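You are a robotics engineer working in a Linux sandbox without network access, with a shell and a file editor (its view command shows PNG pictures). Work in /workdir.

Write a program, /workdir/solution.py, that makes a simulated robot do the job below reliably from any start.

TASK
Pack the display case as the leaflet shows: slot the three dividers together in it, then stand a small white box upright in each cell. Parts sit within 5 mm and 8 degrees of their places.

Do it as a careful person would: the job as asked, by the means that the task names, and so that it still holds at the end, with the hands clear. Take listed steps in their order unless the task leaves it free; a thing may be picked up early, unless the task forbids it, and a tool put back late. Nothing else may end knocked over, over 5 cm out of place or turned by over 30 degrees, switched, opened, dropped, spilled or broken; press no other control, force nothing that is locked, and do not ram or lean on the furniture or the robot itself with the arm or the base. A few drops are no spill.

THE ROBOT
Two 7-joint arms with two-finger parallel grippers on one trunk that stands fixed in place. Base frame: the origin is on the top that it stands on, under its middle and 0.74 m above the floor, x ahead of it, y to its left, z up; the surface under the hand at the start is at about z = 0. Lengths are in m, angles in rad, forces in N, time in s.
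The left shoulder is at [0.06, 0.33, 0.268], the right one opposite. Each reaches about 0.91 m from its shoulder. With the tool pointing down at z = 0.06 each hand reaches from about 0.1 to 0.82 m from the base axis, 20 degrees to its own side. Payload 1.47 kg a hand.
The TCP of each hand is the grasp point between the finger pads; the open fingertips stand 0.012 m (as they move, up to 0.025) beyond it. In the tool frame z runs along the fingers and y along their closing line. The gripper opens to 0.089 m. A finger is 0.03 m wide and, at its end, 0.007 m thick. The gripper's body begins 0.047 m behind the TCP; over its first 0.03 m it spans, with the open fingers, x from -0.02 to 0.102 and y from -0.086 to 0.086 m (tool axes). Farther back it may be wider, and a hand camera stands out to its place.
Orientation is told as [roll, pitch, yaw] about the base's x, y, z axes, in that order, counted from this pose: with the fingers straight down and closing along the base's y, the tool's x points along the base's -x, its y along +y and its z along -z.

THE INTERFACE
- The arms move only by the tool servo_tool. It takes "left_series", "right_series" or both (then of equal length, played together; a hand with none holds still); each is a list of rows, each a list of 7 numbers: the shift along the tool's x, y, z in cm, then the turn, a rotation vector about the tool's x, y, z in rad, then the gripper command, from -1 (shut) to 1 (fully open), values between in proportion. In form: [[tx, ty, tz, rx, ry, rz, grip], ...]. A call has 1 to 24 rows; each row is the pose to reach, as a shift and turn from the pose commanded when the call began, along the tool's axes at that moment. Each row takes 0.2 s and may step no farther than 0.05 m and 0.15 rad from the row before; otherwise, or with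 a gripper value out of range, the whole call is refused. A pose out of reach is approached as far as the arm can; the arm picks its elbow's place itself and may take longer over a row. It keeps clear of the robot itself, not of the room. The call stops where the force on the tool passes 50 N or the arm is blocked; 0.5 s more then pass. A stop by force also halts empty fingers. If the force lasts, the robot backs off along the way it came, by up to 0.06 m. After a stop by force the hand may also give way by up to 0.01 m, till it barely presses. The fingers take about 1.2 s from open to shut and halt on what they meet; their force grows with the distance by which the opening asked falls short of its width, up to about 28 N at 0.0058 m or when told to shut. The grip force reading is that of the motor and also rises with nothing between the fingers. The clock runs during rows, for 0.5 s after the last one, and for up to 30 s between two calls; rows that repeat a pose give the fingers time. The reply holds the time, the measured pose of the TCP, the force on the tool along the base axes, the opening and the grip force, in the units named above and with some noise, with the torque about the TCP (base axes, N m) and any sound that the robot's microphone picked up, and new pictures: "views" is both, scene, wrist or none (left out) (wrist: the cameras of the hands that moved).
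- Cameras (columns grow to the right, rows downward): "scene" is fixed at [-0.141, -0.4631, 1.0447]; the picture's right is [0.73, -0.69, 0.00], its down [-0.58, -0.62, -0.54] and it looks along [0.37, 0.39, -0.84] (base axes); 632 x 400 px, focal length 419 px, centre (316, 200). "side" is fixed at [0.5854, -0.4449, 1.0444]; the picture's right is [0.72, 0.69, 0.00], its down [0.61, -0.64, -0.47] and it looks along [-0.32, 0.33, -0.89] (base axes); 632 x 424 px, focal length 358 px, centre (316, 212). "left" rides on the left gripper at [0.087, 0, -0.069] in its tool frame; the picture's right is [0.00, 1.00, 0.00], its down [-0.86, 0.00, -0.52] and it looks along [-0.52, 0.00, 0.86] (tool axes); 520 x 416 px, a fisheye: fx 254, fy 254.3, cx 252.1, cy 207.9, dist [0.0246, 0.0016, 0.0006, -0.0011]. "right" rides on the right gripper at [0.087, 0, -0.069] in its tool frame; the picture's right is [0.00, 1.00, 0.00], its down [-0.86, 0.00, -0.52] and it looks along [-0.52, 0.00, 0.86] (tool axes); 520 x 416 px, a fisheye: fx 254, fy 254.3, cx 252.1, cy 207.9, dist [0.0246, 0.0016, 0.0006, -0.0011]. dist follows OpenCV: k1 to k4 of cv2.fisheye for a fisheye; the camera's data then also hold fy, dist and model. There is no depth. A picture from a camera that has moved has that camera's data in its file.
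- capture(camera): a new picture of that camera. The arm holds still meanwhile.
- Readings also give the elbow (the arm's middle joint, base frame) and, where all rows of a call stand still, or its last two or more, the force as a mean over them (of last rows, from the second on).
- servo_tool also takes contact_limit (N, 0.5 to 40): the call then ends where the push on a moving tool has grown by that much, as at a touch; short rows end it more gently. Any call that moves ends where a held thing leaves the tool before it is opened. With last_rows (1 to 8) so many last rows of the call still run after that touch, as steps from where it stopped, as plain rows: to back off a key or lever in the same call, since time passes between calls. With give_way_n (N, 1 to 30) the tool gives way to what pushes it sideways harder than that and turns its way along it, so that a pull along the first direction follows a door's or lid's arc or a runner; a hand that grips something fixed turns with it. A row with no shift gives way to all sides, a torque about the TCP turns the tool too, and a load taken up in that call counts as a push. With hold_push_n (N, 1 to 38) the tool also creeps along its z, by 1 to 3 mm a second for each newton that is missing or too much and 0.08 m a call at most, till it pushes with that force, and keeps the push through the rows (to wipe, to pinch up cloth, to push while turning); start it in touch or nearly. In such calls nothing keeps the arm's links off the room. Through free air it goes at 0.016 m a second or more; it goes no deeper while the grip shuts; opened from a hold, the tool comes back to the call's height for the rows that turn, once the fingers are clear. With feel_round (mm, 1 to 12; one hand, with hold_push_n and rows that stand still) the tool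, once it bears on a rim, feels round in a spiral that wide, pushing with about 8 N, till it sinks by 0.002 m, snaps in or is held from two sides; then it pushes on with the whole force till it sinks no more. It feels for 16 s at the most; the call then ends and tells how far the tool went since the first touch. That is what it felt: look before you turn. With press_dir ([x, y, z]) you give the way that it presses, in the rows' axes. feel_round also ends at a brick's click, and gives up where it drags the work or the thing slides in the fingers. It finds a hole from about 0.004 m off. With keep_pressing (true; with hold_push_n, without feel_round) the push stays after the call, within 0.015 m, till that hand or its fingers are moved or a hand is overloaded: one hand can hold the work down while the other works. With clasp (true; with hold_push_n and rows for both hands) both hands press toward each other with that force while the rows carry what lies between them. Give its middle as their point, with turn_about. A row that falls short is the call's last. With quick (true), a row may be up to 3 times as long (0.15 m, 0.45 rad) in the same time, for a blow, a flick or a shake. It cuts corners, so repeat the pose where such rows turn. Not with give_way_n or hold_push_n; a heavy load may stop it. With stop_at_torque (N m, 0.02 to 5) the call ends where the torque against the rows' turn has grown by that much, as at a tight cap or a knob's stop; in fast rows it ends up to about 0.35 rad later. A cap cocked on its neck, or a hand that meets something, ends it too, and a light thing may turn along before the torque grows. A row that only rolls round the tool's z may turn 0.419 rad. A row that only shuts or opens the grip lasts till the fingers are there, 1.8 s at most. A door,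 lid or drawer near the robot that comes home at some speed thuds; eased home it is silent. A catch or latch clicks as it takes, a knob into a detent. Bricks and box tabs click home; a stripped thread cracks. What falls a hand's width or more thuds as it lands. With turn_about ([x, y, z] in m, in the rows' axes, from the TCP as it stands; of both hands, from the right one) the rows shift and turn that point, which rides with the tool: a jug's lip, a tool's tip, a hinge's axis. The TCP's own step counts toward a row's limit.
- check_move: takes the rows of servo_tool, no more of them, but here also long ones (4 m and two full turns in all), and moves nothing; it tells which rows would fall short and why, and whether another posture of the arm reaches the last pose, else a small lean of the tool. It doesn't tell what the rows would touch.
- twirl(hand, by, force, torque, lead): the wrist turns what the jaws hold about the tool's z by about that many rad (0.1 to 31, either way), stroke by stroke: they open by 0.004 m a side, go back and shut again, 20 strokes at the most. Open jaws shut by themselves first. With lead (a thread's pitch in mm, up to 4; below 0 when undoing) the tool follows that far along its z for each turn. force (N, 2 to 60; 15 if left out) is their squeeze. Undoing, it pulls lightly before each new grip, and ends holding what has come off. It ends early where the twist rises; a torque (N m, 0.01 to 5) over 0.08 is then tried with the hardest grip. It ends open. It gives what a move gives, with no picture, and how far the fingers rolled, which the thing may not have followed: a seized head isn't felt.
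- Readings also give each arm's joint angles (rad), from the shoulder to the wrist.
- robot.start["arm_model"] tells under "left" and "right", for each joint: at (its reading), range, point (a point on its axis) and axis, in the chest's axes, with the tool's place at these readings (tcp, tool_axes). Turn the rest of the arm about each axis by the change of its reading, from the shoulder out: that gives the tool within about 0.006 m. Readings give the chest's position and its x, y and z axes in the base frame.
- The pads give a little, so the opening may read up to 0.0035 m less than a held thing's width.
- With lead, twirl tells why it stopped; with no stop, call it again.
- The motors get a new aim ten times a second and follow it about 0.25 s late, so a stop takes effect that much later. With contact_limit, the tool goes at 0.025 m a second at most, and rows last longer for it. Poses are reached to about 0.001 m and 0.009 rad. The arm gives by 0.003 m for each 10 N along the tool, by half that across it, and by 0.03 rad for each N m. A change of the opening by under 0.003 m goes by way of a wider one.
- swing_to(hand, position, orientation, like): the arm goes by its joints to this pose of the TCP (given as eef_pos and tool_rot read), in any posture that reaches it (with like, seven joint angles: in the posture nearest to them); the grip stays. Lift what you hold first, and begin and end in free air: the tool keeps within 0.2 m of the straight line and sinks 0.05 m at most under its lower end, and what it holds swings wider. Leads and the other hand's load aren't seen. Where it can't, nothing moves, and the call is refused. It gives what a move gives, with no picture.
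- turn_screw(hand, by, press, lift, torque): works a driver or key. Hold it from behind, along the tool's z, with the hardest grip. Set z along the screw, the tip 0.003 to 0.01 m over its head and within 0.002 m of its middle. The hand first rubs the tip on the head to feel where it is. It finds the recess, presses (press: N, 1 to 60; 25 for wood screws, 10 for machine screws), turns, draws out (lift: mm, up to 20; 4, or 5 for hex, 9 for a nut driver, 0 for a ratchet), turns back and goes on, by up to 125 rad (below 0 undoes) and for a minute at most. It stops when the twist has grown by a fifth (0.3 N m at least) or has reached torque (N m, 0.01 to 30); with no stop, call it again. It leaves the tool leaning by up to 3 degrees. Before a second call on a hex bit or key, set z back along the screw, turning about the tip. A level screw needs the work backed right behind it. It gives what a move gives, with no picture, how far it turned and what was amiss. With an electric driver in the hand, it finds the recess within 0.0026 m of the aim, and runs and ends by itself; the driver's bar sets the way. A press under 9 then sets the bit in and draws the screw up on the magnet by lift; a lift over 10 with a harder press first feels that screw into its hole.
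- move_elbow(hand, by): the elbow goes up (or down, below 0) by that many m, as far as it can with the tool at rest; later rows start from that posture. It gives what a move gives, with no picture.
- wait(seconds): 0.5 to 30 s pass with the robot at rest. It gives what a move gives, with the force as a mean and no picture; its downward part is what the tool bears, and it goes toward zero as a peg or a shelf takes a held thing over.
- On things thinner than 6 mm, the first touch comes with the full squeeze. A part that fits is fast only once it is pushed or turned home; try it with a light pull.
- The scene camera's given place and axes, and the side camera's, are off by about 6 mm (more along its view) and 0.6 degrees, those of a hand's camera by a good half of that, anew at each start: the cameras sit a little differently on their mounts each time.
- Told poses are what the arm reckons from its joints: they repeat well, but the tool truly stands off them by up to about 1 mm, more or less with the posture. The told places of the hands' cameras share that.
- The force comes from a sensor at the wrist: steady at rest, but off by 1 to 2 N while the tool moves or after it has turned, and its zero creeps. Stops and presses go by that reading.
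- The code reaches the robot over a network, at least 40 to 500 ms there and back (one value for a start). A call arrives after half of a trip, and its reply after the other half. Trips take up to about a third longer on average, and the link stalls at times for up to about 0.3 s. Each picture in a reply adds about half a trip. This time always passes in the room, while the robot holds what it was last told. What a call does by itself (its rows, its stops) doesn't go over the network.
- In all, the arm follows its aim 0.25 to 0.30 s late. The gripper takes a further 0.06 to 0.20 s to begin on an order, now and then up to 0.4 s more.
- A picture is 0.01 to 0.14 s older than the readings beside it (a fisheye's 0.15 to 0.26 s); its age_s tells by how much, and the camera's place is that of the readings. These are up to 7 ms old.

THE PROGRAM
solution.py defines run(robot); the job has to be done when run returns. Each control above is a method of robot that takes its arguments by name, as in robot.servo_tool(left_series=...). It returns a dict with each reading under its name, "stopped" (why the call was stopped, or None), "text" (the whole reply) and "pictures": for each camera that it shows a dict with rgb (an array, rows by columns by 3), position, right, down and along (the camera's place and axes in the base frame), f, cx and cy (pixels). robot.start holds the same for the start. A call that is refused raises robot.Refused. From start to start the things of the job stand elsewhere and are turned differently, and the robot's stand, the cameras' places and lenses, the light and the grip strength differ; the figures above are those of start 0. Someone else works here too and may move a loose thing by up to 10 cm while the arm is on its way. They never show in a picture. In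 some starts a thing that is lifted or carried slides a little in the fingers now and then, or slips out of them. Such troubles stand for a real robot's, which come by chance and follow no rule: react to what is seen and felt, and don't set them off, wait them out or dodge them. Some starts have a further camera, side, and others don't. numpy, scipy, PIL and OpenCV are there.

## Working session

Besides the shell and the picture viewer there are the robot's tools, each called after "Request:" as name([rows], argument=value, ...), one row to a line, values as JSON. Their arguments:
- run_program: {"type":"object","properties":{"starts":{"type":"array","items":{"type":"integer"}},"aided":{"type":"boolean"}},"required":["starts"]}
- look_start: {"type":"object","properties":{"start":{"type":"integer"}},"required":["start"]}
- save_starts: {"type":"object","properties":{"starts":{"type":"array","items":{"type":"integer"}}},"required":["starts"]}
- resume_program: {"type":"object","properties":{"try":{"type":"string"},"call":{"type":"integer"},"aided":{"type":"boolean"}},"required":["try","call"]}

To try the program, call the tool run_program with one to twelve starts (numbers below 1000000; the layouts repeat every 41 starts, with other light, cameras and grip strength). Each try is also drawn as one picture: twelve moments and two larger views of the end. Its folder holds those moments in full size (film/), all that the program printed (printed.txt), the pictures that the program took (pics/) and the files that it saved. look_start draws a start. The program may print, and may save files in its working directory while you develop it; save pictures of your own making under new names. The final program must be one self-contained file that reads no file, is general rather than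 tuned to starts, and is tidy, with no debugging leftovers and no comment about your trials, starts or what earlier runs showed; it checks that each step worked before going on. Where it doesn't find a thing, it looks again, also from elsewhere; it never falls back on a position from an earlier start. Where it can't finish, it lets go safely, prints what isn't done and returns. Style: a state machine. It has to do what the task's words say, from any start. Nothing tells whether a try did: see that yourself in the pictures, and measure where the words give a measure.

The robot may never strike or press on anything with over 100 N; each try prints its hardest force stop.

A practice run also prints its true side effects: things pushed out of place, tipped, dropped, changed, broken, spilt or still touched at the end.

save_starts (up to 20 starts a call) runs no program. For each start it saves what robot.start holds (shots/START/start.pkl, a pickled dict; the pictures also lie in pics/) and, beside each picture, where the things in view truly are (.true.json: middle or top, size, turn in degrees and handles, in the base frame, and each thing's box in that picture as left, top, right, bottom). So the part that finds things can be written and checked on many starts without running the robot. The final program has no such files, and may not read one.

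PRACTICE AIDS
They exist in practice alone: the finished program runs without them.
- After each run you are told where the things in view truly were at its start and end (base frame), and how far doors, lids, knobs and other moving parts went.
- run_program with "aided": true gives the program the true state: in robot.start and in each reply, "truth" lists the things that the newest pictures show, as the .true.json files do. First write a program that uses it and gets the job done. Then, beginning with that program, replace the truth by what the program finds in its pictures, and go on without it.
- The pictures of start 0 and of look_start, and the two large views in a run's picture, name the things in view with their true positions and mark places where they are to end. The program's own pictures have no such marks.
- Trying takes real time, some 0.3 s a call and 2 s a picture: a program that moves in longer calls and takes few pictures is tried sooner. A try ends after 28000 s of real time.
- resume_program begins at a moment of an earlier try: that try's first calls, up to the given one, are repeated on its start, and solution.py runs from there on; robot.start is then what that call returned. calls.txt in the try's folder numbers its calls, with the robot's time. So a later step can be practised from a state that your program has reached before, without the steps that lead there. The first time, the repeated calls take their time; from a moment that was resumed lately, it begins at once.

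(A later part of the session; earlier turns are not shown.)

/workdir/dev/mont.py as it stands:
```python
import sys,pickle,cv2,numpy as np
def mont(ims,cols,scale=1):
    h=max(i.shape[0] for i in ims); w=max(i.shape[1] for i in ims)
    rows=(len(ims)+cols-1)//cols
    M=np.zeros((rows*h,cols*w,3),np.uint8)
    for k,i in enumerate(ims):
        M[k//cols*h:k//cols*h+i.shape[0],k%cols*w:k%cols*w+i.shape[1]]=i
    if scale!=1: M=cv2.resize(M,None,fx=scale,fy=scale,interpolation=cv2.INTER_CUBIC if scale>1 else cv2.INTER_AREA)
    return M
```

```bash
cd /workdir; cat > dev/truth.py <<'E'
import json,glob,pickle,numpy as np
def truth(s):
    T={}
    for f in glob.glob(f'/workdir/shots/{s}/pics/*.true.json'):
        for t in json.load(open(f))['things']:
            T[(t['name'],tuple(t['centre']))]=t
    return [t for k,t in sorted(T.items())]
def start(s): return pickle.load(open(f'/workdir/shots/{s}/start.pkl','rb'))
E
cat > dev/layouts.py <<'E'
from truth import *
from mont import *
ims=[]
for s in range(41):
    S=220
    im=np.full((int(1.0*S),int(1.8*S),3),255,np.uint8)
    P=lambda x,y:(int((0.9-y)*S),int((0.85-x)*S))
    for t in truth(s):
        c=t['centre'];a=np.radians(t['yaw']);u=np.array([np.cos(a),np.sin(a)]);v=np.array([-u[1],u[0]])
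        pts=[P(*(np.array(c[:2])+i*u*t['size'][0]/2+j*v*t['size'][1]/2)) for i,j in((1,1),(1,-1),(-1,-1),(-1,1))]
        col={'small white box':(0,0,255),'display case':(0,100,160),'leaflet':(150,150,150)}.get(t['name'],(0,0,0))
        cv2.polylines(im,[np.array(pts)],True,col,1,cv2.LINE_AA)
    d=start(s)
    for h in('left','right'):
        p=np.array(d['arm_model'][h]['point'][0])+d['chest position']
        cv2.circle(im,P(*p[:2]),int(.063*S),(255,0,0),1)
        cv2.circle(im,P(*d[h+'_eef_pos'][:2]),3,(0,160,0),-1)
    cv2.putText(im,str(s),(3,15),0,.5,(0,0,0));cv2.rectangle(im,(0,0),im.shape[1::-1],(0,0,0))
    ims.append(im)
    print(s,d['chest position'],d['arm_model']['left']['point'][0],d['left_eef_pos'],d['right_eef_pos'],d['left_tool_rot'],d['pictures']['scene']['position'],[ (k,p['rgb'].shape[:2],p['f']) for k,p in d['pictures'].items()], sum(t['name']=='small white box' for t in truth(s)), {t['name'] for t in truth(s)}-{'small white box','display case','leaflet','long divider','short divider','divider stand','marker pen','masking tape'})
cv2.imwrite('/workdir/v/a.png',mont(ims,5))
E
cd dev; python3 layouts.py
```

```text
0 [0.0002, 0.0001, 0.2679] [0.06, 0.33, 0.0] [0.5377, 0.3166, 0.2567] [0.4337, -0.3306, 0.2562] [0.0, -0.002, 0.002] [-0.141  -0.4631  1.0447] [('scene', (400, 632), 418.6), ('right', (416, 520), 254.0), ('left', (416, 520), 254.0), ('side', (424, 632), 358.1)] 6 set()
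1 [0.0, 0.0001, 0.2681] [0.06, 0.33, 0.0] [0.1933, 0.7073, 0.2978] [0.4628, -0.0085, 0.2841] [-0.002, 0.0, -0.002] [ 0.8838 -0.6161  0.9723] [('scene', (400, 632), 549.5), ('right', (416, 520), 254.0), ('left', (416, 520), 254.0), ('side', (424, 632), 360.3)] 6 set()
2 [-0.0001, 0.0002, 0.2679] [0.06, 0.33, 0.0] [0.4672, 0.3619, 0.2713] [0.4624, -0.0145, 0.3235] [0.0, 0.0, 0.0] [ 0.8429 -0.9982  1.3184] [('scene', (400, 632), 549.5), ('right', (416, 520), 254.0), ('left', (416, 520), 254.0), ('side', (424, 632), 516.8)] 6 set()
3 [0.0, 0.0001, 0.2679] [0.06, 0.33, 0.0] [0.4619, -0.0308, 0.3391] [0.0683, -0.7302, 0.2596] [0.0, -0.001, 0.0] [ 0.7153 -1.1739  1.1187] [('scene', (400, 632), 487.8), ('right', (416, 520), 254.0), ('left', (416, 520), 254.0), ('side', (424, 632), 582.5)] 6 set()
4 [0.0001, -0.0001, 0.2679] [0.06, 0.33, 0.0] [0.3876, 0.2536, 0.3522] [0.3847, -0.0724, 0.314] [-0.002, -0.002, 0.002] [ 0.6815 -0.2525  0.9438] [('scene', (400, 632), 404.4), ('right', (416, 520), 254.0), ('left', (416, 520), 254.0), ('side', (424, 632), 400.5)] 6 set()
5 [0.0001, -0.0001, 0.268] [0.06, 0.33, 0.0] [0.4627, -0.0174, 0.3111] [0.0676, -0.7305, 0.2701] [0.0, 0.0, 0.0] [ 0.3092 -1.0104  0.9842] [('scene', (400, 632), 324.9), ('right', (416, 520), 254.0), ('left', (416, 520), 254.0), ('side', (424, 632), 346.4)] 6 set()
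6 [-0.0001, 0.0002, 0.268] [0.06, 0.33, 0.0] [0.3855, 0.0656, 0.313] [0.3725, -0.2752, 0.3508] [0.002, 0.002, 0.0] [0.9046 0.287  0.8082] [('scene', (400, 632), 522.3), ('right', (416, 520), 254.0), ('left', (416, 520), 254.0), ('side', (424, 632), 484.2)] 6 set()
7 [0.0001, -0.0, 0.268] [0.06, 0.33, 0.0] [0.4541, -0.0892, 0.2942] [0.0685, -0.7304, 0.2867] [0.0, 0.0, 0.0] [ 0.3561 -0.9905  0.8196] [('scene', (400, 632), 399.1), ('right', (416, 520), 254.0), ('left', (416, 520), 254.0), ('side', (424, 632), 582.5)] 6 set()
8 [0.0001, 0.0001, 0.268] [0.06, 0.33, 0.0] [0.339, 0.4941, 0.3655] [0.3872, 0.0577, 0.2787] [0.0, 0.0, 0.0] [ 0.8402 -0.2756  0.924 ] [('scene', (400, 632), 406.9), ('right', (416, 520), 254.0), ('left', (416, 520), 254.0), ('side', (424, 632), 505.8)] 6 set()
9 [0.0002, -0.0, 0.268] [0.06, 0.33, 0.0] [0.3958, 0.2397, 0.307] [0.3904, -0.0309, 0.3018] [-0.007, -0.002, 0.0] [ 0.834  -0.3927  0.7658] [('scene', (400, 632), 415.8), ('right', (416, 520), 254.0), ('left', (416, 520), 254.0), ('side', (424, 632), 582.5)] 6 set()
10 [0.0, 0.0, 0.268] [0.06, 0.33, 0.0] [0.3774, 0.2672, 0.2975] [0.3853, -0.0719, 0.3111] [-0.002, 0.0, -0.002] [ 0.8289 -0.4441  0.8106] [('scene', (400, 632), 387.7), ('right', (416, 520), 254.0), ('left', (416, 520), 254.0), ('side', (424, 632), 578.6)] 6 set()
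11 [0.0, -0.0, 0.268] [0.06, 0.33, 0.0] [0.355, 0.5147, 0.3651] [0.3893, 0.0431, 0.3122] [0.0, 0.0, 0.0] [0.7544 0.576  1.0265] [('scene', (400, 632), 412.7), ('right', (416, 520), 254.0), ('left', (416, 520), 254.0), ('side', (424, 632), 443.1)] 6 set()
12 [0.0001, -0.0001, 0.2682] [0.06, 0.33, 0.0] [0.1045, 0.7276, 0.3198] [0.4627, -0.0317, 0.3494] [0.0, -0.004, 0.002] [1.113  1.0959 1.3922] [('scene', (400, 632), 549.5), ('right', (416, 520), 254.0), ('left', (416, 520), 254.0), ('side', (424, 632), 582.5)] 6 set()
13 [-0.0001, 0.0, 0.268] [0.06, 0.33, 0.0] [0.4625, -0.0186, 0.2733] [0.186, -0.7102, 0.3498] [0.0, 0.0, -0.002] [ 0.535  -0.9375  0.7361] [('scene', (400, 632), 392.6), ('right', (416, 520), 254.0), ('left', (416, 520), 254.0), ('side', (424, 632), 414.1)] 6 set()
14 [0.0, 0.0, 0.2681] [0.06, 0.33, 0.0] [0.3545, 0.1667, 0.3374] [0.4181, -0.1984, 0.3145] [0.0, 0.0, 0.0] [ 1.0796 -1.0865  1.1537] [('scene', (400, 632), 549.5), ('right', (416, 520), 254.0), ('left', (416, 520), 254.0), ('side', (424, 632), 518.9)] 6 set()
15 [0.0, -0.0002, 0.268] [0.06, 0.33, 0.0] [0.3844, -0.0748, 0.3041] [0.0683, -0.7304, 0.3253] [0.0, 0.0, -0.002] [ 0.8228 -0.5313  0.8572] [('scene', (400, 632), 457.2), ('right', (416, 520), 254.0), ('left', (416, 520), 254.0), ('side', (424, 632), 533.5)] 6 set()
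16 [0.0001, 0.0, 0.2679] [0.06, 0.33, 0.0] [0.4141, 0.4891, 0.2967] [0.4625, -0.0001, 0.2746] [0.0, 0.0, -0.002] [-0.0989 -0.1742  0.963 ] [('scene', (400, 632), 409.5), ('right', (416, 520), 254.0), ('left', (416, 520), 254.0), ('side', (424, 632), 476.3)] 6 set()
17 [0.0001, 0.0001, 0.2681] [0.06, 0.33, 0.0] [0.0944, 0.7289, 0.289] [0.5041, -0.0326, 0.2681] [-0.002, 0.0, 0.0] [-0.0978  0.0202  0.7825] [('scene', (400, 632), 318.4), ('right', (416, 520), 254.0), ('left', (416, 520), 254.0), ('side', (424, 632), 582.5)] 6 set()
18 [0.0, 0.0, 0.2682] [0.06, 0.33, 0.0] [0.4629, -0.0045, 0.2942] [0.0676, -0.7302, 0.2821] [0.0, 0.0, 0.0] [ 0.6506 -0.7327  0.9871] [('scene', (400, 632), 329.1), ('right', (416, 520), 254.0), ('left', (416, 520), 254.0), ('side', (424, 632), 472.6)] 6 set()
19 [-0.0001, 0.0, 0.2681] [0.06, 0.33, 0.0] [0.3726, 0.4855, 0.3555] [0.4623, 0.0103, 0.3455] [-0.002, 0.0, 0.0] [0.835  0.6238 0.8923] [('scene', (400, 632), 444.2), ('right', (416, 520), 254.0), ('left', (416, 520), 254.0), ('side', (424, 632), 582.5)] 6 set()
20 [-0.0003, 0.0002, 0.268] [0.06, 0.33, 0.0] [0.3456, 0.4794, 0.3655] [0.3907, 0.0298, 0.3542] [0.0, 0.0, -0.002] [ 0.8276 -0.3999  0.7158] [('scene', (400, 632), 437.4), ('right', (416, 520), 254.0), ('left', (416, 520), 254.0), ('side', (424, 632), 424.6)] 6 set()
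21 [0.0, -0.0001, 0.2679] [0.06, 0.33, 0.0] [0.4007, 0.5223, 0.3304] [0.3877, 0.0495, 0.3162] [0.0, 0.0, 0.0] [0.814  0.7568 0.8049] [('scene', (400, 632), 408.5), ('right', (416, 520), 254.0), ('left', (416, 520), 254.0), ('side', (424, 632), 410.5)] 6 set()
22 [-0.0001, -0.0001, 0.2681] [0.06, 0.33, 0.0] [0.4239, 0.1847, 0.3136] [0.3761, -0.1085, 0.3174] [0.0, 0.0, 0.002] [ 0.9256 -1.0232  1.386 ] [('scene', (400, 632), 549.5), ('right', (416, 520), 254.0), ('left', (416, 520), 254.0), ('side', (424, 632), 582.5)] 6 set()
23 [0.0002, 0.0001, 0.268] [0.06, 0.33, 0.0] [0.3742, 0.477, 0.3634] [0.3902, 0.0307, 0.3156] [0.0, 0.0, 0.0] [ 0.7825 -0.1103  0.9224] [('scene', (400, 632), 376.2), ('right', (416, 520), 254.0), ('left', (416, 520), 254.0), ('side', (424, 632), 582.5)] 6 set()
24 [0.0003, -0.0001, 0.2678] [0.06, 0.33, 0.0] [0.4623, 0.0088, 0.3528] [0.3627, -0.2879, 0.3157] [0.002, 0.003, 0.002] [ 0.8418 -0.646   0.727 ] [('scene', (400, 632), 492.4), ('right', (416, 520), 254.0), ('left', (416, 520), 254.0), ('side', (424, 632), 486.7)] 6 set()
25 [0.0002, -0.0001, 0.2681] [0.06, 0.33, 0.0] [0.1999, 0.7048, 0.271] [0.4622, 0.0221, 0.3619] [-0.002, 0.0, 0.0] [0.8955 0.6035 0.8744] [('scene', (400, 632), 476.5), ('right', (416, 520), 254.0), ('left', (416, 520), 254.0), ('side', (424, 632), 439.2)] 6 set()
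26 [-0.0001, -0.0, 0.2679] [0.06, 0.33, 0.0] [0.3997, 0.4147, 0.2935] [0.5175, 0.0315, 0.2644] [0.002, 0.0, -0.002] [0.8682 0.9805 0.9908] [('scene', (400, 632), 544.5), ('right', (416, 520), 254.0), ('left', (416, 520), 254.0), ('side', (424, 632), 582.5)] 6 set()
27 [-0.0001, 0.0001, 0.2679] [0.06, 0.33, 0.0] [0.4633, -0.003, 0.2839] [0.0677, -0.73, 0.3039] [0.0, 0.0, -0.002] [ 0.7549 -0.8648  0.746 ] [('scene', (400, 632), 486.1), ('right', (416, 520), 254.0), ('left', (416, 520), 254.0), ('side', (424, 632), 339.1)] 6 set()
28 [0.0001, -0.0001, 0.2682] [0.06, 0.33, 0.0] [0.4581, -0.0654, 0.2352] [0.0679, -0.7305, 0.3176] [0.0, 0.0, -0.002] [ 0.5011 -0.9436  0.8797] [('scene', (400, 632), 392.6), ('right', (416, 520), 254.0), ('left', (416, 520), 254.0), ('side', (424, 632), 582.5)] 6 set()
29 [-0.0001, -0.0, 0.268] [0.06, 0.33, 0.0] [0.3853, -0.0682, 0.3465] [0.0683, -0.7304, 0.3383] [0.0, 0.0, -0.002] [1.0154 0.0433 1.189 ] [('scene', (400, 632), 549.5), ('right', (416, 520), 254.0), ('left', (416, 520), 254.0), ('side', (424, 632), 437.8)] 6 set()
30 [-0.0, 0.0002, 0.2681] [0.06, 0.33, 0.0] [0.4124, 0.3397, 0.2921] [0.3832, -0.0807, 0.3594] [-0.002, -0.002, 0.0] [ 0.6704 -0.4337  0.8772] [('scene', (400, 632), 379.8), ('right', (416, 520), 254.0), ('left', (416, 520), 254.0), ('side', (424, 632), 579.6)] 6 set()
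31 [-0.0001, -0.0001, 0.2679] [0.06, 0.33, 0.0] [0.4297, 0.4323, 0.2944] [0.4624, -0.0174, 0.3069] [0.0, 0.0, -0.002] [0.9419 0.8738 1.0535] [('scene', (400, 632), 549.5), ('right', (416, 520), 254.0), ('left', (416, 520), 254.0), ('side', (424, 632), 582.5)] 6 set()
32 [-0.0001, -0.0001, 0.2678] [0.06, 0.33, 0.0] [0.4621, 0.4444, 0.299] [0.4534, -0.0936, 0.2631] [0.002, 0.0, 0.0] [1.0153 0.8235 1.0047] [('scene', (400, 632), 549.5), ('right', (416, 520), 254.0), ('left', (416, 520), 254.0), ('side', (424, 632), 569.0)] 6 set()
33 [0.0001, -0.0002, 0.2681] [0.06, 0.33, 0.0] [0.3812, 0.2623, 0.3434] [0.4517, -0.1036, 0.2814] [0.0, -0.002, 0.0] [ 0.4369 -0.7266  0.6834] [('scene', (400, 632), 506.0), ('right', (416, 520), 254.0), ('left', (416, 520), 254.0), ('side', (424, 632), 524.4)] 6 set()
34 [-0.0, -0.0, 0.268] [0.06, 0.33, 0.0] [0.0997, 0.7284, 0.2914] [0.4633, -0.0053, 0.3524] [-0.002, 0.0, 0.0] [ 0.701 -1.14   1.184] [('scene', (400, 632), 549.5), ('right', (416, 520), 254.0), ('left', (416, 520), 254.0), ('side', (424, 632), 582.5)] 6 set()
35 [-0.0002, 0.0, 0.2681] [0.06, 0.33, 0.0] [0.4959, -0.0047, 0.2885] [0.0682, -0.7303, 0.2968] [0.0, 0.0, 0.0] [ 0.2845 -1.0333  0.7972] [('scene', (400, 632), 372.4), ('right', (416, 520), 254.0), ('left', (416, 520), 254.0), ('side', (424, 632), 582.5)] 6 set()
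36 [-0.0, -0.0, 0.2681] [0.06, 0.33, 0.0] [0.0684, 0.7303, 0.2851] [0.5086, 0.0071, 0.296] [0.0, 0.0, 0.0] [ 0.7373 -0.8085  0.9146] [('scene', (400, 632), 549.5), ('right', (416, 520), 254.0), ('left', (416, 520), 254.0), ('side', (424, 632), 477.4)] 6 set()
37 [0.0001, -0.0001, 0.2679] [0.06, 0.33, 0.0] [0.4334, 0.4467, 0.3256] [0.4621, 0.0206, 0.2972] [0.0, 0.0, 0.0] [ 0.4981 -0.6207  0.7055] [('scene', (400, 632), 432.9), ('right', (416, 520), 254.0), ('left', (416, 520), 254.0), ('side', (424, 632), 582.5)] 6 set()
38 [0.0003, -0.0001, 0.2679] [0.06, 0.33, 0.0] [0.4117, 0.4911, 0.3237] [0.3889, 0.0472, 0.3427] [0.0, 0.0, 0.0] [0.7256 0.86   1.26  ] [('scene', (400, 632), 511.3), ('right', (416, 520), 254.0), ('left', (416, 520), 254.0), ('side', (424, 632), 582.5)] 6 set()
39 [0.0002, -0.0, 0.2681] [0.06, 0.33, 0.0] [0.542, 0.3732, 0.2836] [0.3819, -0.0886, 0.3529] [-0.002, -0.002, -0.002] [ 0.7281 -0.5466  0.8064] [('scene', (400, 632), 381.7), ('right', (416, 520), 254.0), ('left', (416, 520), 254.0), ('side', (424, 632), 582.5)] 6 set()
40 [-0.0001, 0.0, 0.268] [0.06, 0.33, 0.0] [0.0685, 0.7305, 0.3207] [0.3898, 0.0391, 0.2919] [0.0, 0.0, 0.0] [ 0.9029 -0.2111  1.2495] [('scene', (400, 632), 530.0), ('right', (416, 520), 254.0), ('left', (416, 520), 254.0), ('side', (424, 632), 550.9)] 6 set()
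```

View /workdir/v/a.png

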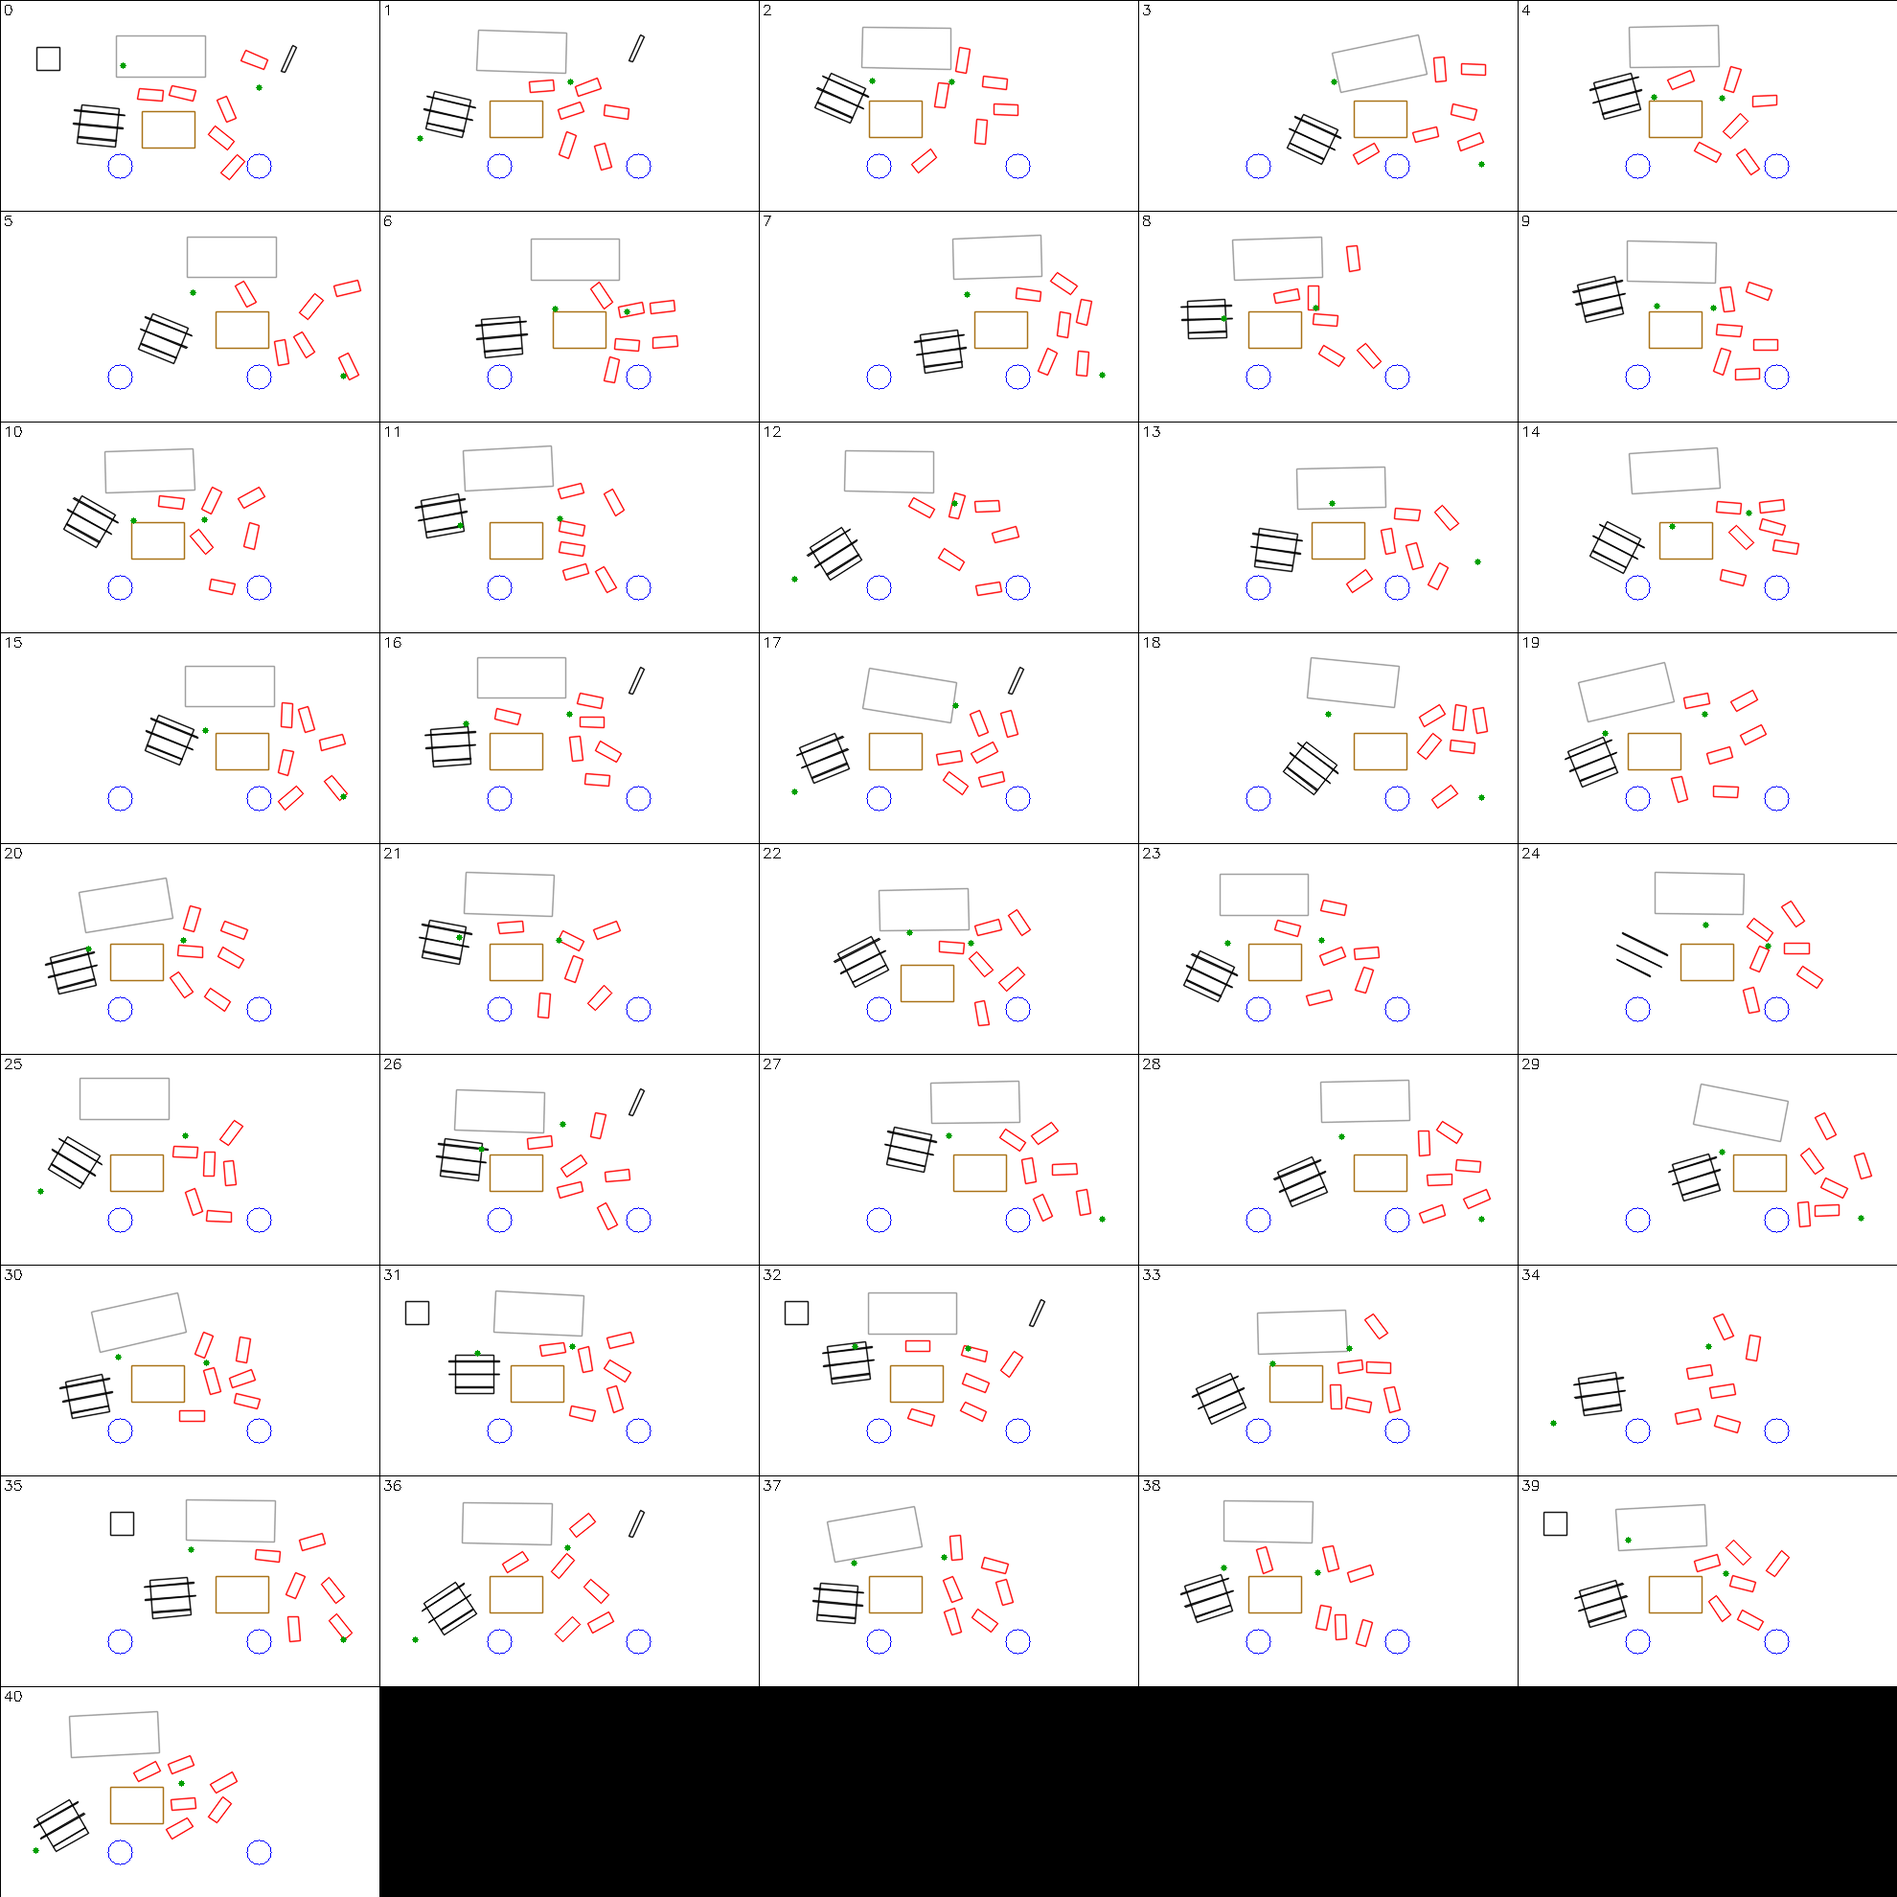

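```bash
cd /workdir; cat > dev/base0.py <<'E'
import numpy as np, cv2, pickle, os, time
from scipy.spatial.transform import Rotation as Rot
R0=np.diag([-1.,1,-1])
def ori(r=0,p=0,y=0): return Rot.from_euler('xyz',[r,p,y]).as_matrix()@R0
class Bot:
    def __init__(s,robot):
        s.r=robot; s.last=robot.start; s.grip={'left':1,'right':1}; s.log=[]
    def pose(s,h): return np.array(s.last[h+'_eef_pos']),ori(*s.last[h+'_tool_rot'])
    def go(s,h,p,R,grip=None,step=0.04,views=None,**kw):
        if grip is not None: s.grip[h]=grip
        while True:
            p0,Ra=s.pose(h)
            d=Ra.T@(np.array(p)-p0); w=Rot.from_matrix(Ra.T@R).as_rotvec()
            n=max(1,int(np.ceil(max(np.linalg.norm(d)/step,np.linalg.norm(w)/0.14))))
            rows=[[*(d*100*k/n),*(w*k/n),s.grip[h]] for k in range(1,min(n,24)+1)]
            a={h+'_series':[[float(x) for x in r] for r in rows]}
            if views and n<=24: a['views']=views
            s.last=s.r.servo_tool(**a,**kw)
            if s.last['stopped']: print('STOP',s.last['stopped']); break
            if n<=24: break
        return s.last
    def cap(s,h,tag=''):
        s.last=r=s.r.capture(camera=h)
        s.log.append((tag,h,r)); return r
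    def save(s): pickle.dump(s.log,open('log.pkl','wb'))
E
cat dev/base0.py > solution.py; cat >> solution.py <<'E'
def run(robot):
    print(os.getcwd(), os.path.exists('/workdir/dev'), [m for m in dir(robot) if m[0]!='_'])
    b=Bot(robot)
    b.go('left',[0.45,0.30,0.30],ori())
    for y in (0.27,0.14,0.0):
        r=b.go('left',[0.47,y,0.22],ori(0,-0.5,0)); print(r['text']); r=b.cap('left','leaf'); 
        b.go('left',[0.53,y,0.26],ori(0,-0.5,0)); b.cap('left','leaf')
    print(r['text'], r.keys())
    b.go('left',[0.3,0.1,0.2],ori()); b.cap('left','case')
    b.go('left',[0.32,0.1,0.13],ori()); b.cap('left','case')
    b.go('left',[0.27,0.1,0.10],ori(0,-0.3,0)); b.cap('left','case')
    b.go('left',[0.3,0.1,0.2],ori())
    b.go('left',[0.33,0.43,0.2],ori()); b.cap('left','stand')
    b.go('left',[0.28,0.43,0.14],ori()); b.cap('left','stand')
    r=b.go('left',[0.2,0.44,0.14],ori()); print(r['text']); b.cap('left','stand')
    b.go('left',[0.35,0.43,0.2],ori())
    r=b.go('left',[0.35,0.43,0.2],ori(0,0,-1.5)); print(r['text']); b.cap('left','stand')
    r=b.go('left',[0.35,0.43,0.2],ori(0,0,1.5)); print(r['text']); b.cap('left','stand')
    r=b.go('left',[0.35,0.43,0.14],ori(0,0,3.0)); print(r['text']); b.cap('left','stand')
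    b.save()
E
```

```text
(no output)
```

Request:
run_program(starts=[0], aided=true)

```text
start 0: the program crashed; ended at 3 s after 3 calls; force stops 0; side effects: none; picture: runs/004_start0/film.png
truly, at the start (base frame, m): short divider middle [0.191, 0.439, 0.052], turned -96.0 degrees; long divider middle [0.252, 0.433, 0.052], turned -96.0 degrees; long divider middle [0.314, 0.427, 0.052], turned -96.0 degrees; small white box middle [0.408, 0.034, 0.058], turned 77.0 degrees; small white box middle [0.057, -0.206, 0.058], turned 139.0 degrees; small white box middle [0.195, -0.149, 0.058], turned -129.0 degrees; small white box middle [0.331, -0.174, 0.058], turned -156.0 degrees; small white box middle [0.4, 0.186, 0.058], turned -96.0 degrees; small white box middle [0.564, -0.308, 0.058], turned -113.0 degrees; leaflet middle [0.581, 0.136, 0.133], turned -90.0 degrees; marker pen middle [0.57, -0.47, 0.009], turned -25.0 degrees; divider stand middle [0.252, 0.433, 0.015], turned -96.0 degrees; masking tape middle [0.57, 0.67, 0.013], turned -90.0 degrees; display case middle [0.235, 0.1, 0.04], turned -90.0 degrees
truly, at the end (base frame, m): short divider middle [0.191, 0.439, 0.052], turned -96.0 degrees; long divider middle [0.252, 0.433, 0.052], turned -96.0 degrees; long divider middle [0.314, 0.427, 0.052], turned -96.0 degrees; small white box middle [0.408, 0.034, 0.058], turned 77.0 degrees; small white box middle [0.057, -0.206, 0.058], turned 139.0 degrees; small white box middle [0.195, -0.149, 0.058], turned -129.0 degrees; small white box middle [0.331, -0.174, 0.058], turned -156.0 degrees; small white box middle [0.4, 0.186, 0.058], turned -96.0 degrees; small white box middle [0.564, -0.308, 0.058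], turned -113.0 degrees; leaflet middle [0.581, 0.136, 0.133], turned -90.0 degrees; marker pen middle [0.57, -0.47, 0.009], turned -25.0 degrees; divider stand middle [0.252, 0.433, 0.015], turned -96.0 degrees; display case middle [0.235, 0.1, 0.04], turned -90.0 degrees
/workdir/runs/004_start0 True ['Refused', 'start']
clock: 2.8
left_eef_pos: [0.4699, 0.2696, 0.2195]
left_tool_rot: [-0.001, -0.487, 0.0]
left_force: [-0.3, 0.9, -0.2]
left_moment: [-0.13, -0.05, -0.07]
left_width: 0.0888
left_gripper_force: 0.0
left_joint angles: [1.265, -0.873, -0.99, 2.599, -1.176, 0.92, -2.143]
left_elbow: [0.0399, 0.539, 0.479]
right_eef_pos: [0.4336, -0.3305, 0.2562]
right_tool_rot: [0.0, 0.0, 0.0]
right_force: [-0.1, -0.1, 0.1]
right_moment: [0.01, -0.02, 0.0]
right_width: 0.0888
right_gripper_force: 0.0
right_joint angles: [1.534, -1.082, -1.042, 2.22, -0.869, 1.642, -2.367]
right_elbow: [0.0961, -0.5782, 0.429]
left joints allow a turn about the tool's z of: [0.873, -6.283]
chest position: [0.0002, 0.0001, 0.2679]
chest axes: [[1.0, 0.0, 0.0], [0.0, 1.0, 0.0], [0.0, 0.0, 1.0]]
Traceback (most recent call last):
  File "solution.py", line 32, in run
    b.go('left',[0.53,y,0.26],ori(0,-0.5,0)); b.cap('left','leaf')
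    ~~~~^^^^^^^^^^^^^^^^^^^^^^^^^^^^^^^^^^^^
  File "solution.py", line 12, in go
    p0,Ra=s.pose(h)
          ~~~~~~^^^
  File "solution.py", line 8, in pose
    def pose(s,h): return np.array(s.last[h+'_eef_pos']),ori(*s.last[h+'_tool_rot'])
                                   ~~~~~~^^^^^^^^^^^^^^
KeyError: 'left_eef_pos'
```

```bash
cd /workdir; sed -i 's/s.last=r=s.r.capture/r=s.r.capture/; s/s.log.append((tag,h,r))/s.log.append((tag,h,r,s.last))/' dev/base0.py solution.py; sed -i "s/print(r\['text'\]); /print(r['left_joint angles']); /" solution.py
```

```text
(no output)
```

Request:
run_program(starts=[0], aided=true)

```text
start 0: the program ran to its end; ended at 35 s after 33 calls; force stops 0; side effects: none; picture: runs/005_start0/film.png
truly, at the start (base frame, m): short divider middle [0.191, 0.439, 0.052], turned -96.0 degrees; long divider middle [0.252, 0.433, 0.052], turned -96.0 degrees; long divider middle [0.314, 0.427, 0.052], turned -96.0 degrees; small white box middle [0.408, 0.034, 0.058], turned 77.0 degrees; small white box middle [0.057, -0.206, 0.058], turned 139.0 degrees; small white box middle [0.195, -0.149, 0.058], turned -129.0 degrees; small white box middle [0.331, -0.174, 0.058], turned -156.0 degrees; small white box middle [0.4, 0.186, 0.058], turned -96.0 degrees; small white box middle [0.564, -0.308, 0.058], turned -113.0 degrees; leaflet middle [0.581, 0.136, 0.133], turned -90.0 degrees; marker pen middle [0.57, -0.47, 0.009], turned -25.0 degrees; divider stand middle [0.252, 0.433, 0.015], turned -96.0 degrees; masking tape middle [0.57, 0.67, 0.013], turned -90.0 degrees; display case middle [0.235, 0.1, 0.04], turned -90.0 degrees
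truly, at the end (base frame, m): short divider middle [0.191, 0.439, 0.052], turned -96.0 degrees; long divider middle [0.252, 0.433, 0.052], turned -96.0 degrees; long divider middle [0.314, 0.427, 0.052], turned -96.0 degrees; small white box middle [0.408, 0.034, 0.058], turned 77.0 degrees; small white box middle [0.057, -0.206, 0.058], turned 139.0 degrees; small white box middle [0.195, -0.149, 0.058], turned -129.0 degrees; small white box middle [0.331, -0.174, 0.058], turned -156.0 degrees; small white box middle [0.4, 0.186, 0.058], turned -96.0 degrees; small white box middle [0.564, -0.308, 0.058], turned -113.0 degrees; divider stand middle [0.252, 0.433, 0.015], turned -96.0 degrees; marker pen middle [0.57, -0.47, 0.009], turned -25.0 degrees; masking tape middle [0.57, 0.67, 0.013], turned -90.0 degrees; display case middle [0.235, 0.1, 0.04], turned -90.0 degrees; leaflet middle [0.581, 0.136, 0.133], turned -90.0 degrees
/workdir/runs/005_start0 True ['Refused', 'start']
[1.265, -0.873, -0.99, 2.599, -1.176, 0.92, -2.143]
[1.593, -0.562, -0.993, 2.466, -1.086, 0.846, -1.862]
[2.11, -0.042, -1.328, 2.204, -0.639, 0.674, -1.92]
taken dict_keys(['stopped', 'text', 'taken', 'truth', 'pictures'])
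[0.435, -1.806, -0.909, 2.976, -0.955, 1.904, -2.847]
[1.635, -2.019, -0.775, 2.445, -1.234, 2.41, -3.058]
[1.185, -1.473, -0.995, 2.501, -1.038, 1.822, -1.009]
[0.998, -1.26, -1.162, 2.63, -1.066, 1.485, 0.394]
```

```bash
cd /workdir; ls runs/005_start0 runs/005_start0/pics; cat runs/005_start0/calls.txt | head -20; cat > dev/cam.py <<'E'
import numpy as np, cv2
def project(c,P):
    P=np.asarray(P,float); M=np.array([c['right'],c['down'],c['along']])
    q=(P-c['position'])@M.T
    if c.get('model')=='fisheye':
        r=np.hypot(q[...,0],q[...,1]); th=np.arctan2(r,q[...,2]); k=c['dist']; t2=th*th
        d=th*(1+t2*(k[0]+t2*(k[1]+t2*(k[2]+t2*k[3]))))/np.maximum(r,1e-9)
        return np.stack([c['cx']+c['f']*q[...,0]*d,c['cy']+c['fy']*q[...,1]*d],-1)
    return np.stack([c['cx']+c['f']*q[...,0]/q[...,2],c['cy']+c['f']*q[...,1]/q[...,2]],-1)
def rect(c,o,u,v,w,h,res):
    """picture of the plane through o (its middle), u to the right, v down"""
    a=(np.arange(int(w/res))+.5)*res-w/2; b=(np.arange(int(h/res))+.5)*res-h/2
    P=np.array(o)+a[None,:,None]*np.array(u)+b[:,None,None]*np.array(v)
    m=project(c,P).astype(np.float32)
    return cv2.remap(np.ascontiguousarray(c['rgb'][...,::-1]),m[...,0],m[...,1],cv2.INTER_CUBIC)
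E
cd dev; python3 -c "
from cam import *; from mont import *
L=pickle.load(open('../runs/005_start0/log.pkl','rb'))
cv2.imwrite('../v/a.png',mont([l[2]['pictures']['left']['rgb'][...,::-1] for l in L[6:]],3))
v=np.array([-0.15,0,-0.26]);v/=np.linalg.norm(v)
ims=[rect(L[k][2]['pictures']['left'],[0.56,y,0.133],[0,-1,0],v,0.16,0.32,0.00028) for k,y in ((0,.27),(2,.136),(4,0))]
cv2.imwrite('../v/b.png',mont(ims,3))
"
```

```text
runs/005_start0:
calls.txt
film
film.png
log.pkl
pics
printed.txt
solution.py

runs/005_start0/pics:
000_left.json
000_left.png
000_right.json
000_right.png
000_scene.json
000_scene.png
000_side.json
000_side.png
003_left.json
003_left.png
005_left.json
005_left.png
008_left.json
008_left.png
010_left.json
010_left.png
012_left.json
012_left.png
014_left.json
014_left.png
017_left.json
017_left.png
019_left.json
019_left.png
021_left.json
021_left.png
025_left.json
025_left.png
027_left.json
027_left.png
029_left.json
029_left.png
033_left.json
033_left.png
036_left.json
036_left.png
038_left.json
038_left.png
1 1.4 s servo_tool
2 2.8 s servo_tool
3 3.0 s capture
4 4.0 s servo_tool
5 4.1 s capture
6 5.6 s servo_tool
7 5.6 s capture
8 6.7 s servo_tool
9 6.7 s capture
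10 8.2 s servo_tool
11 8.2 s capture
12 9.3 s servo_tool
13 9.4 s capture
14 11.5 s servo_tool
15 11.6 s capture
16 12.8 s servo_tool
17 12.8 s capture
18 14.2 s servo_tool
19 14.2 s capture
20 15.5 s servo_tool
```

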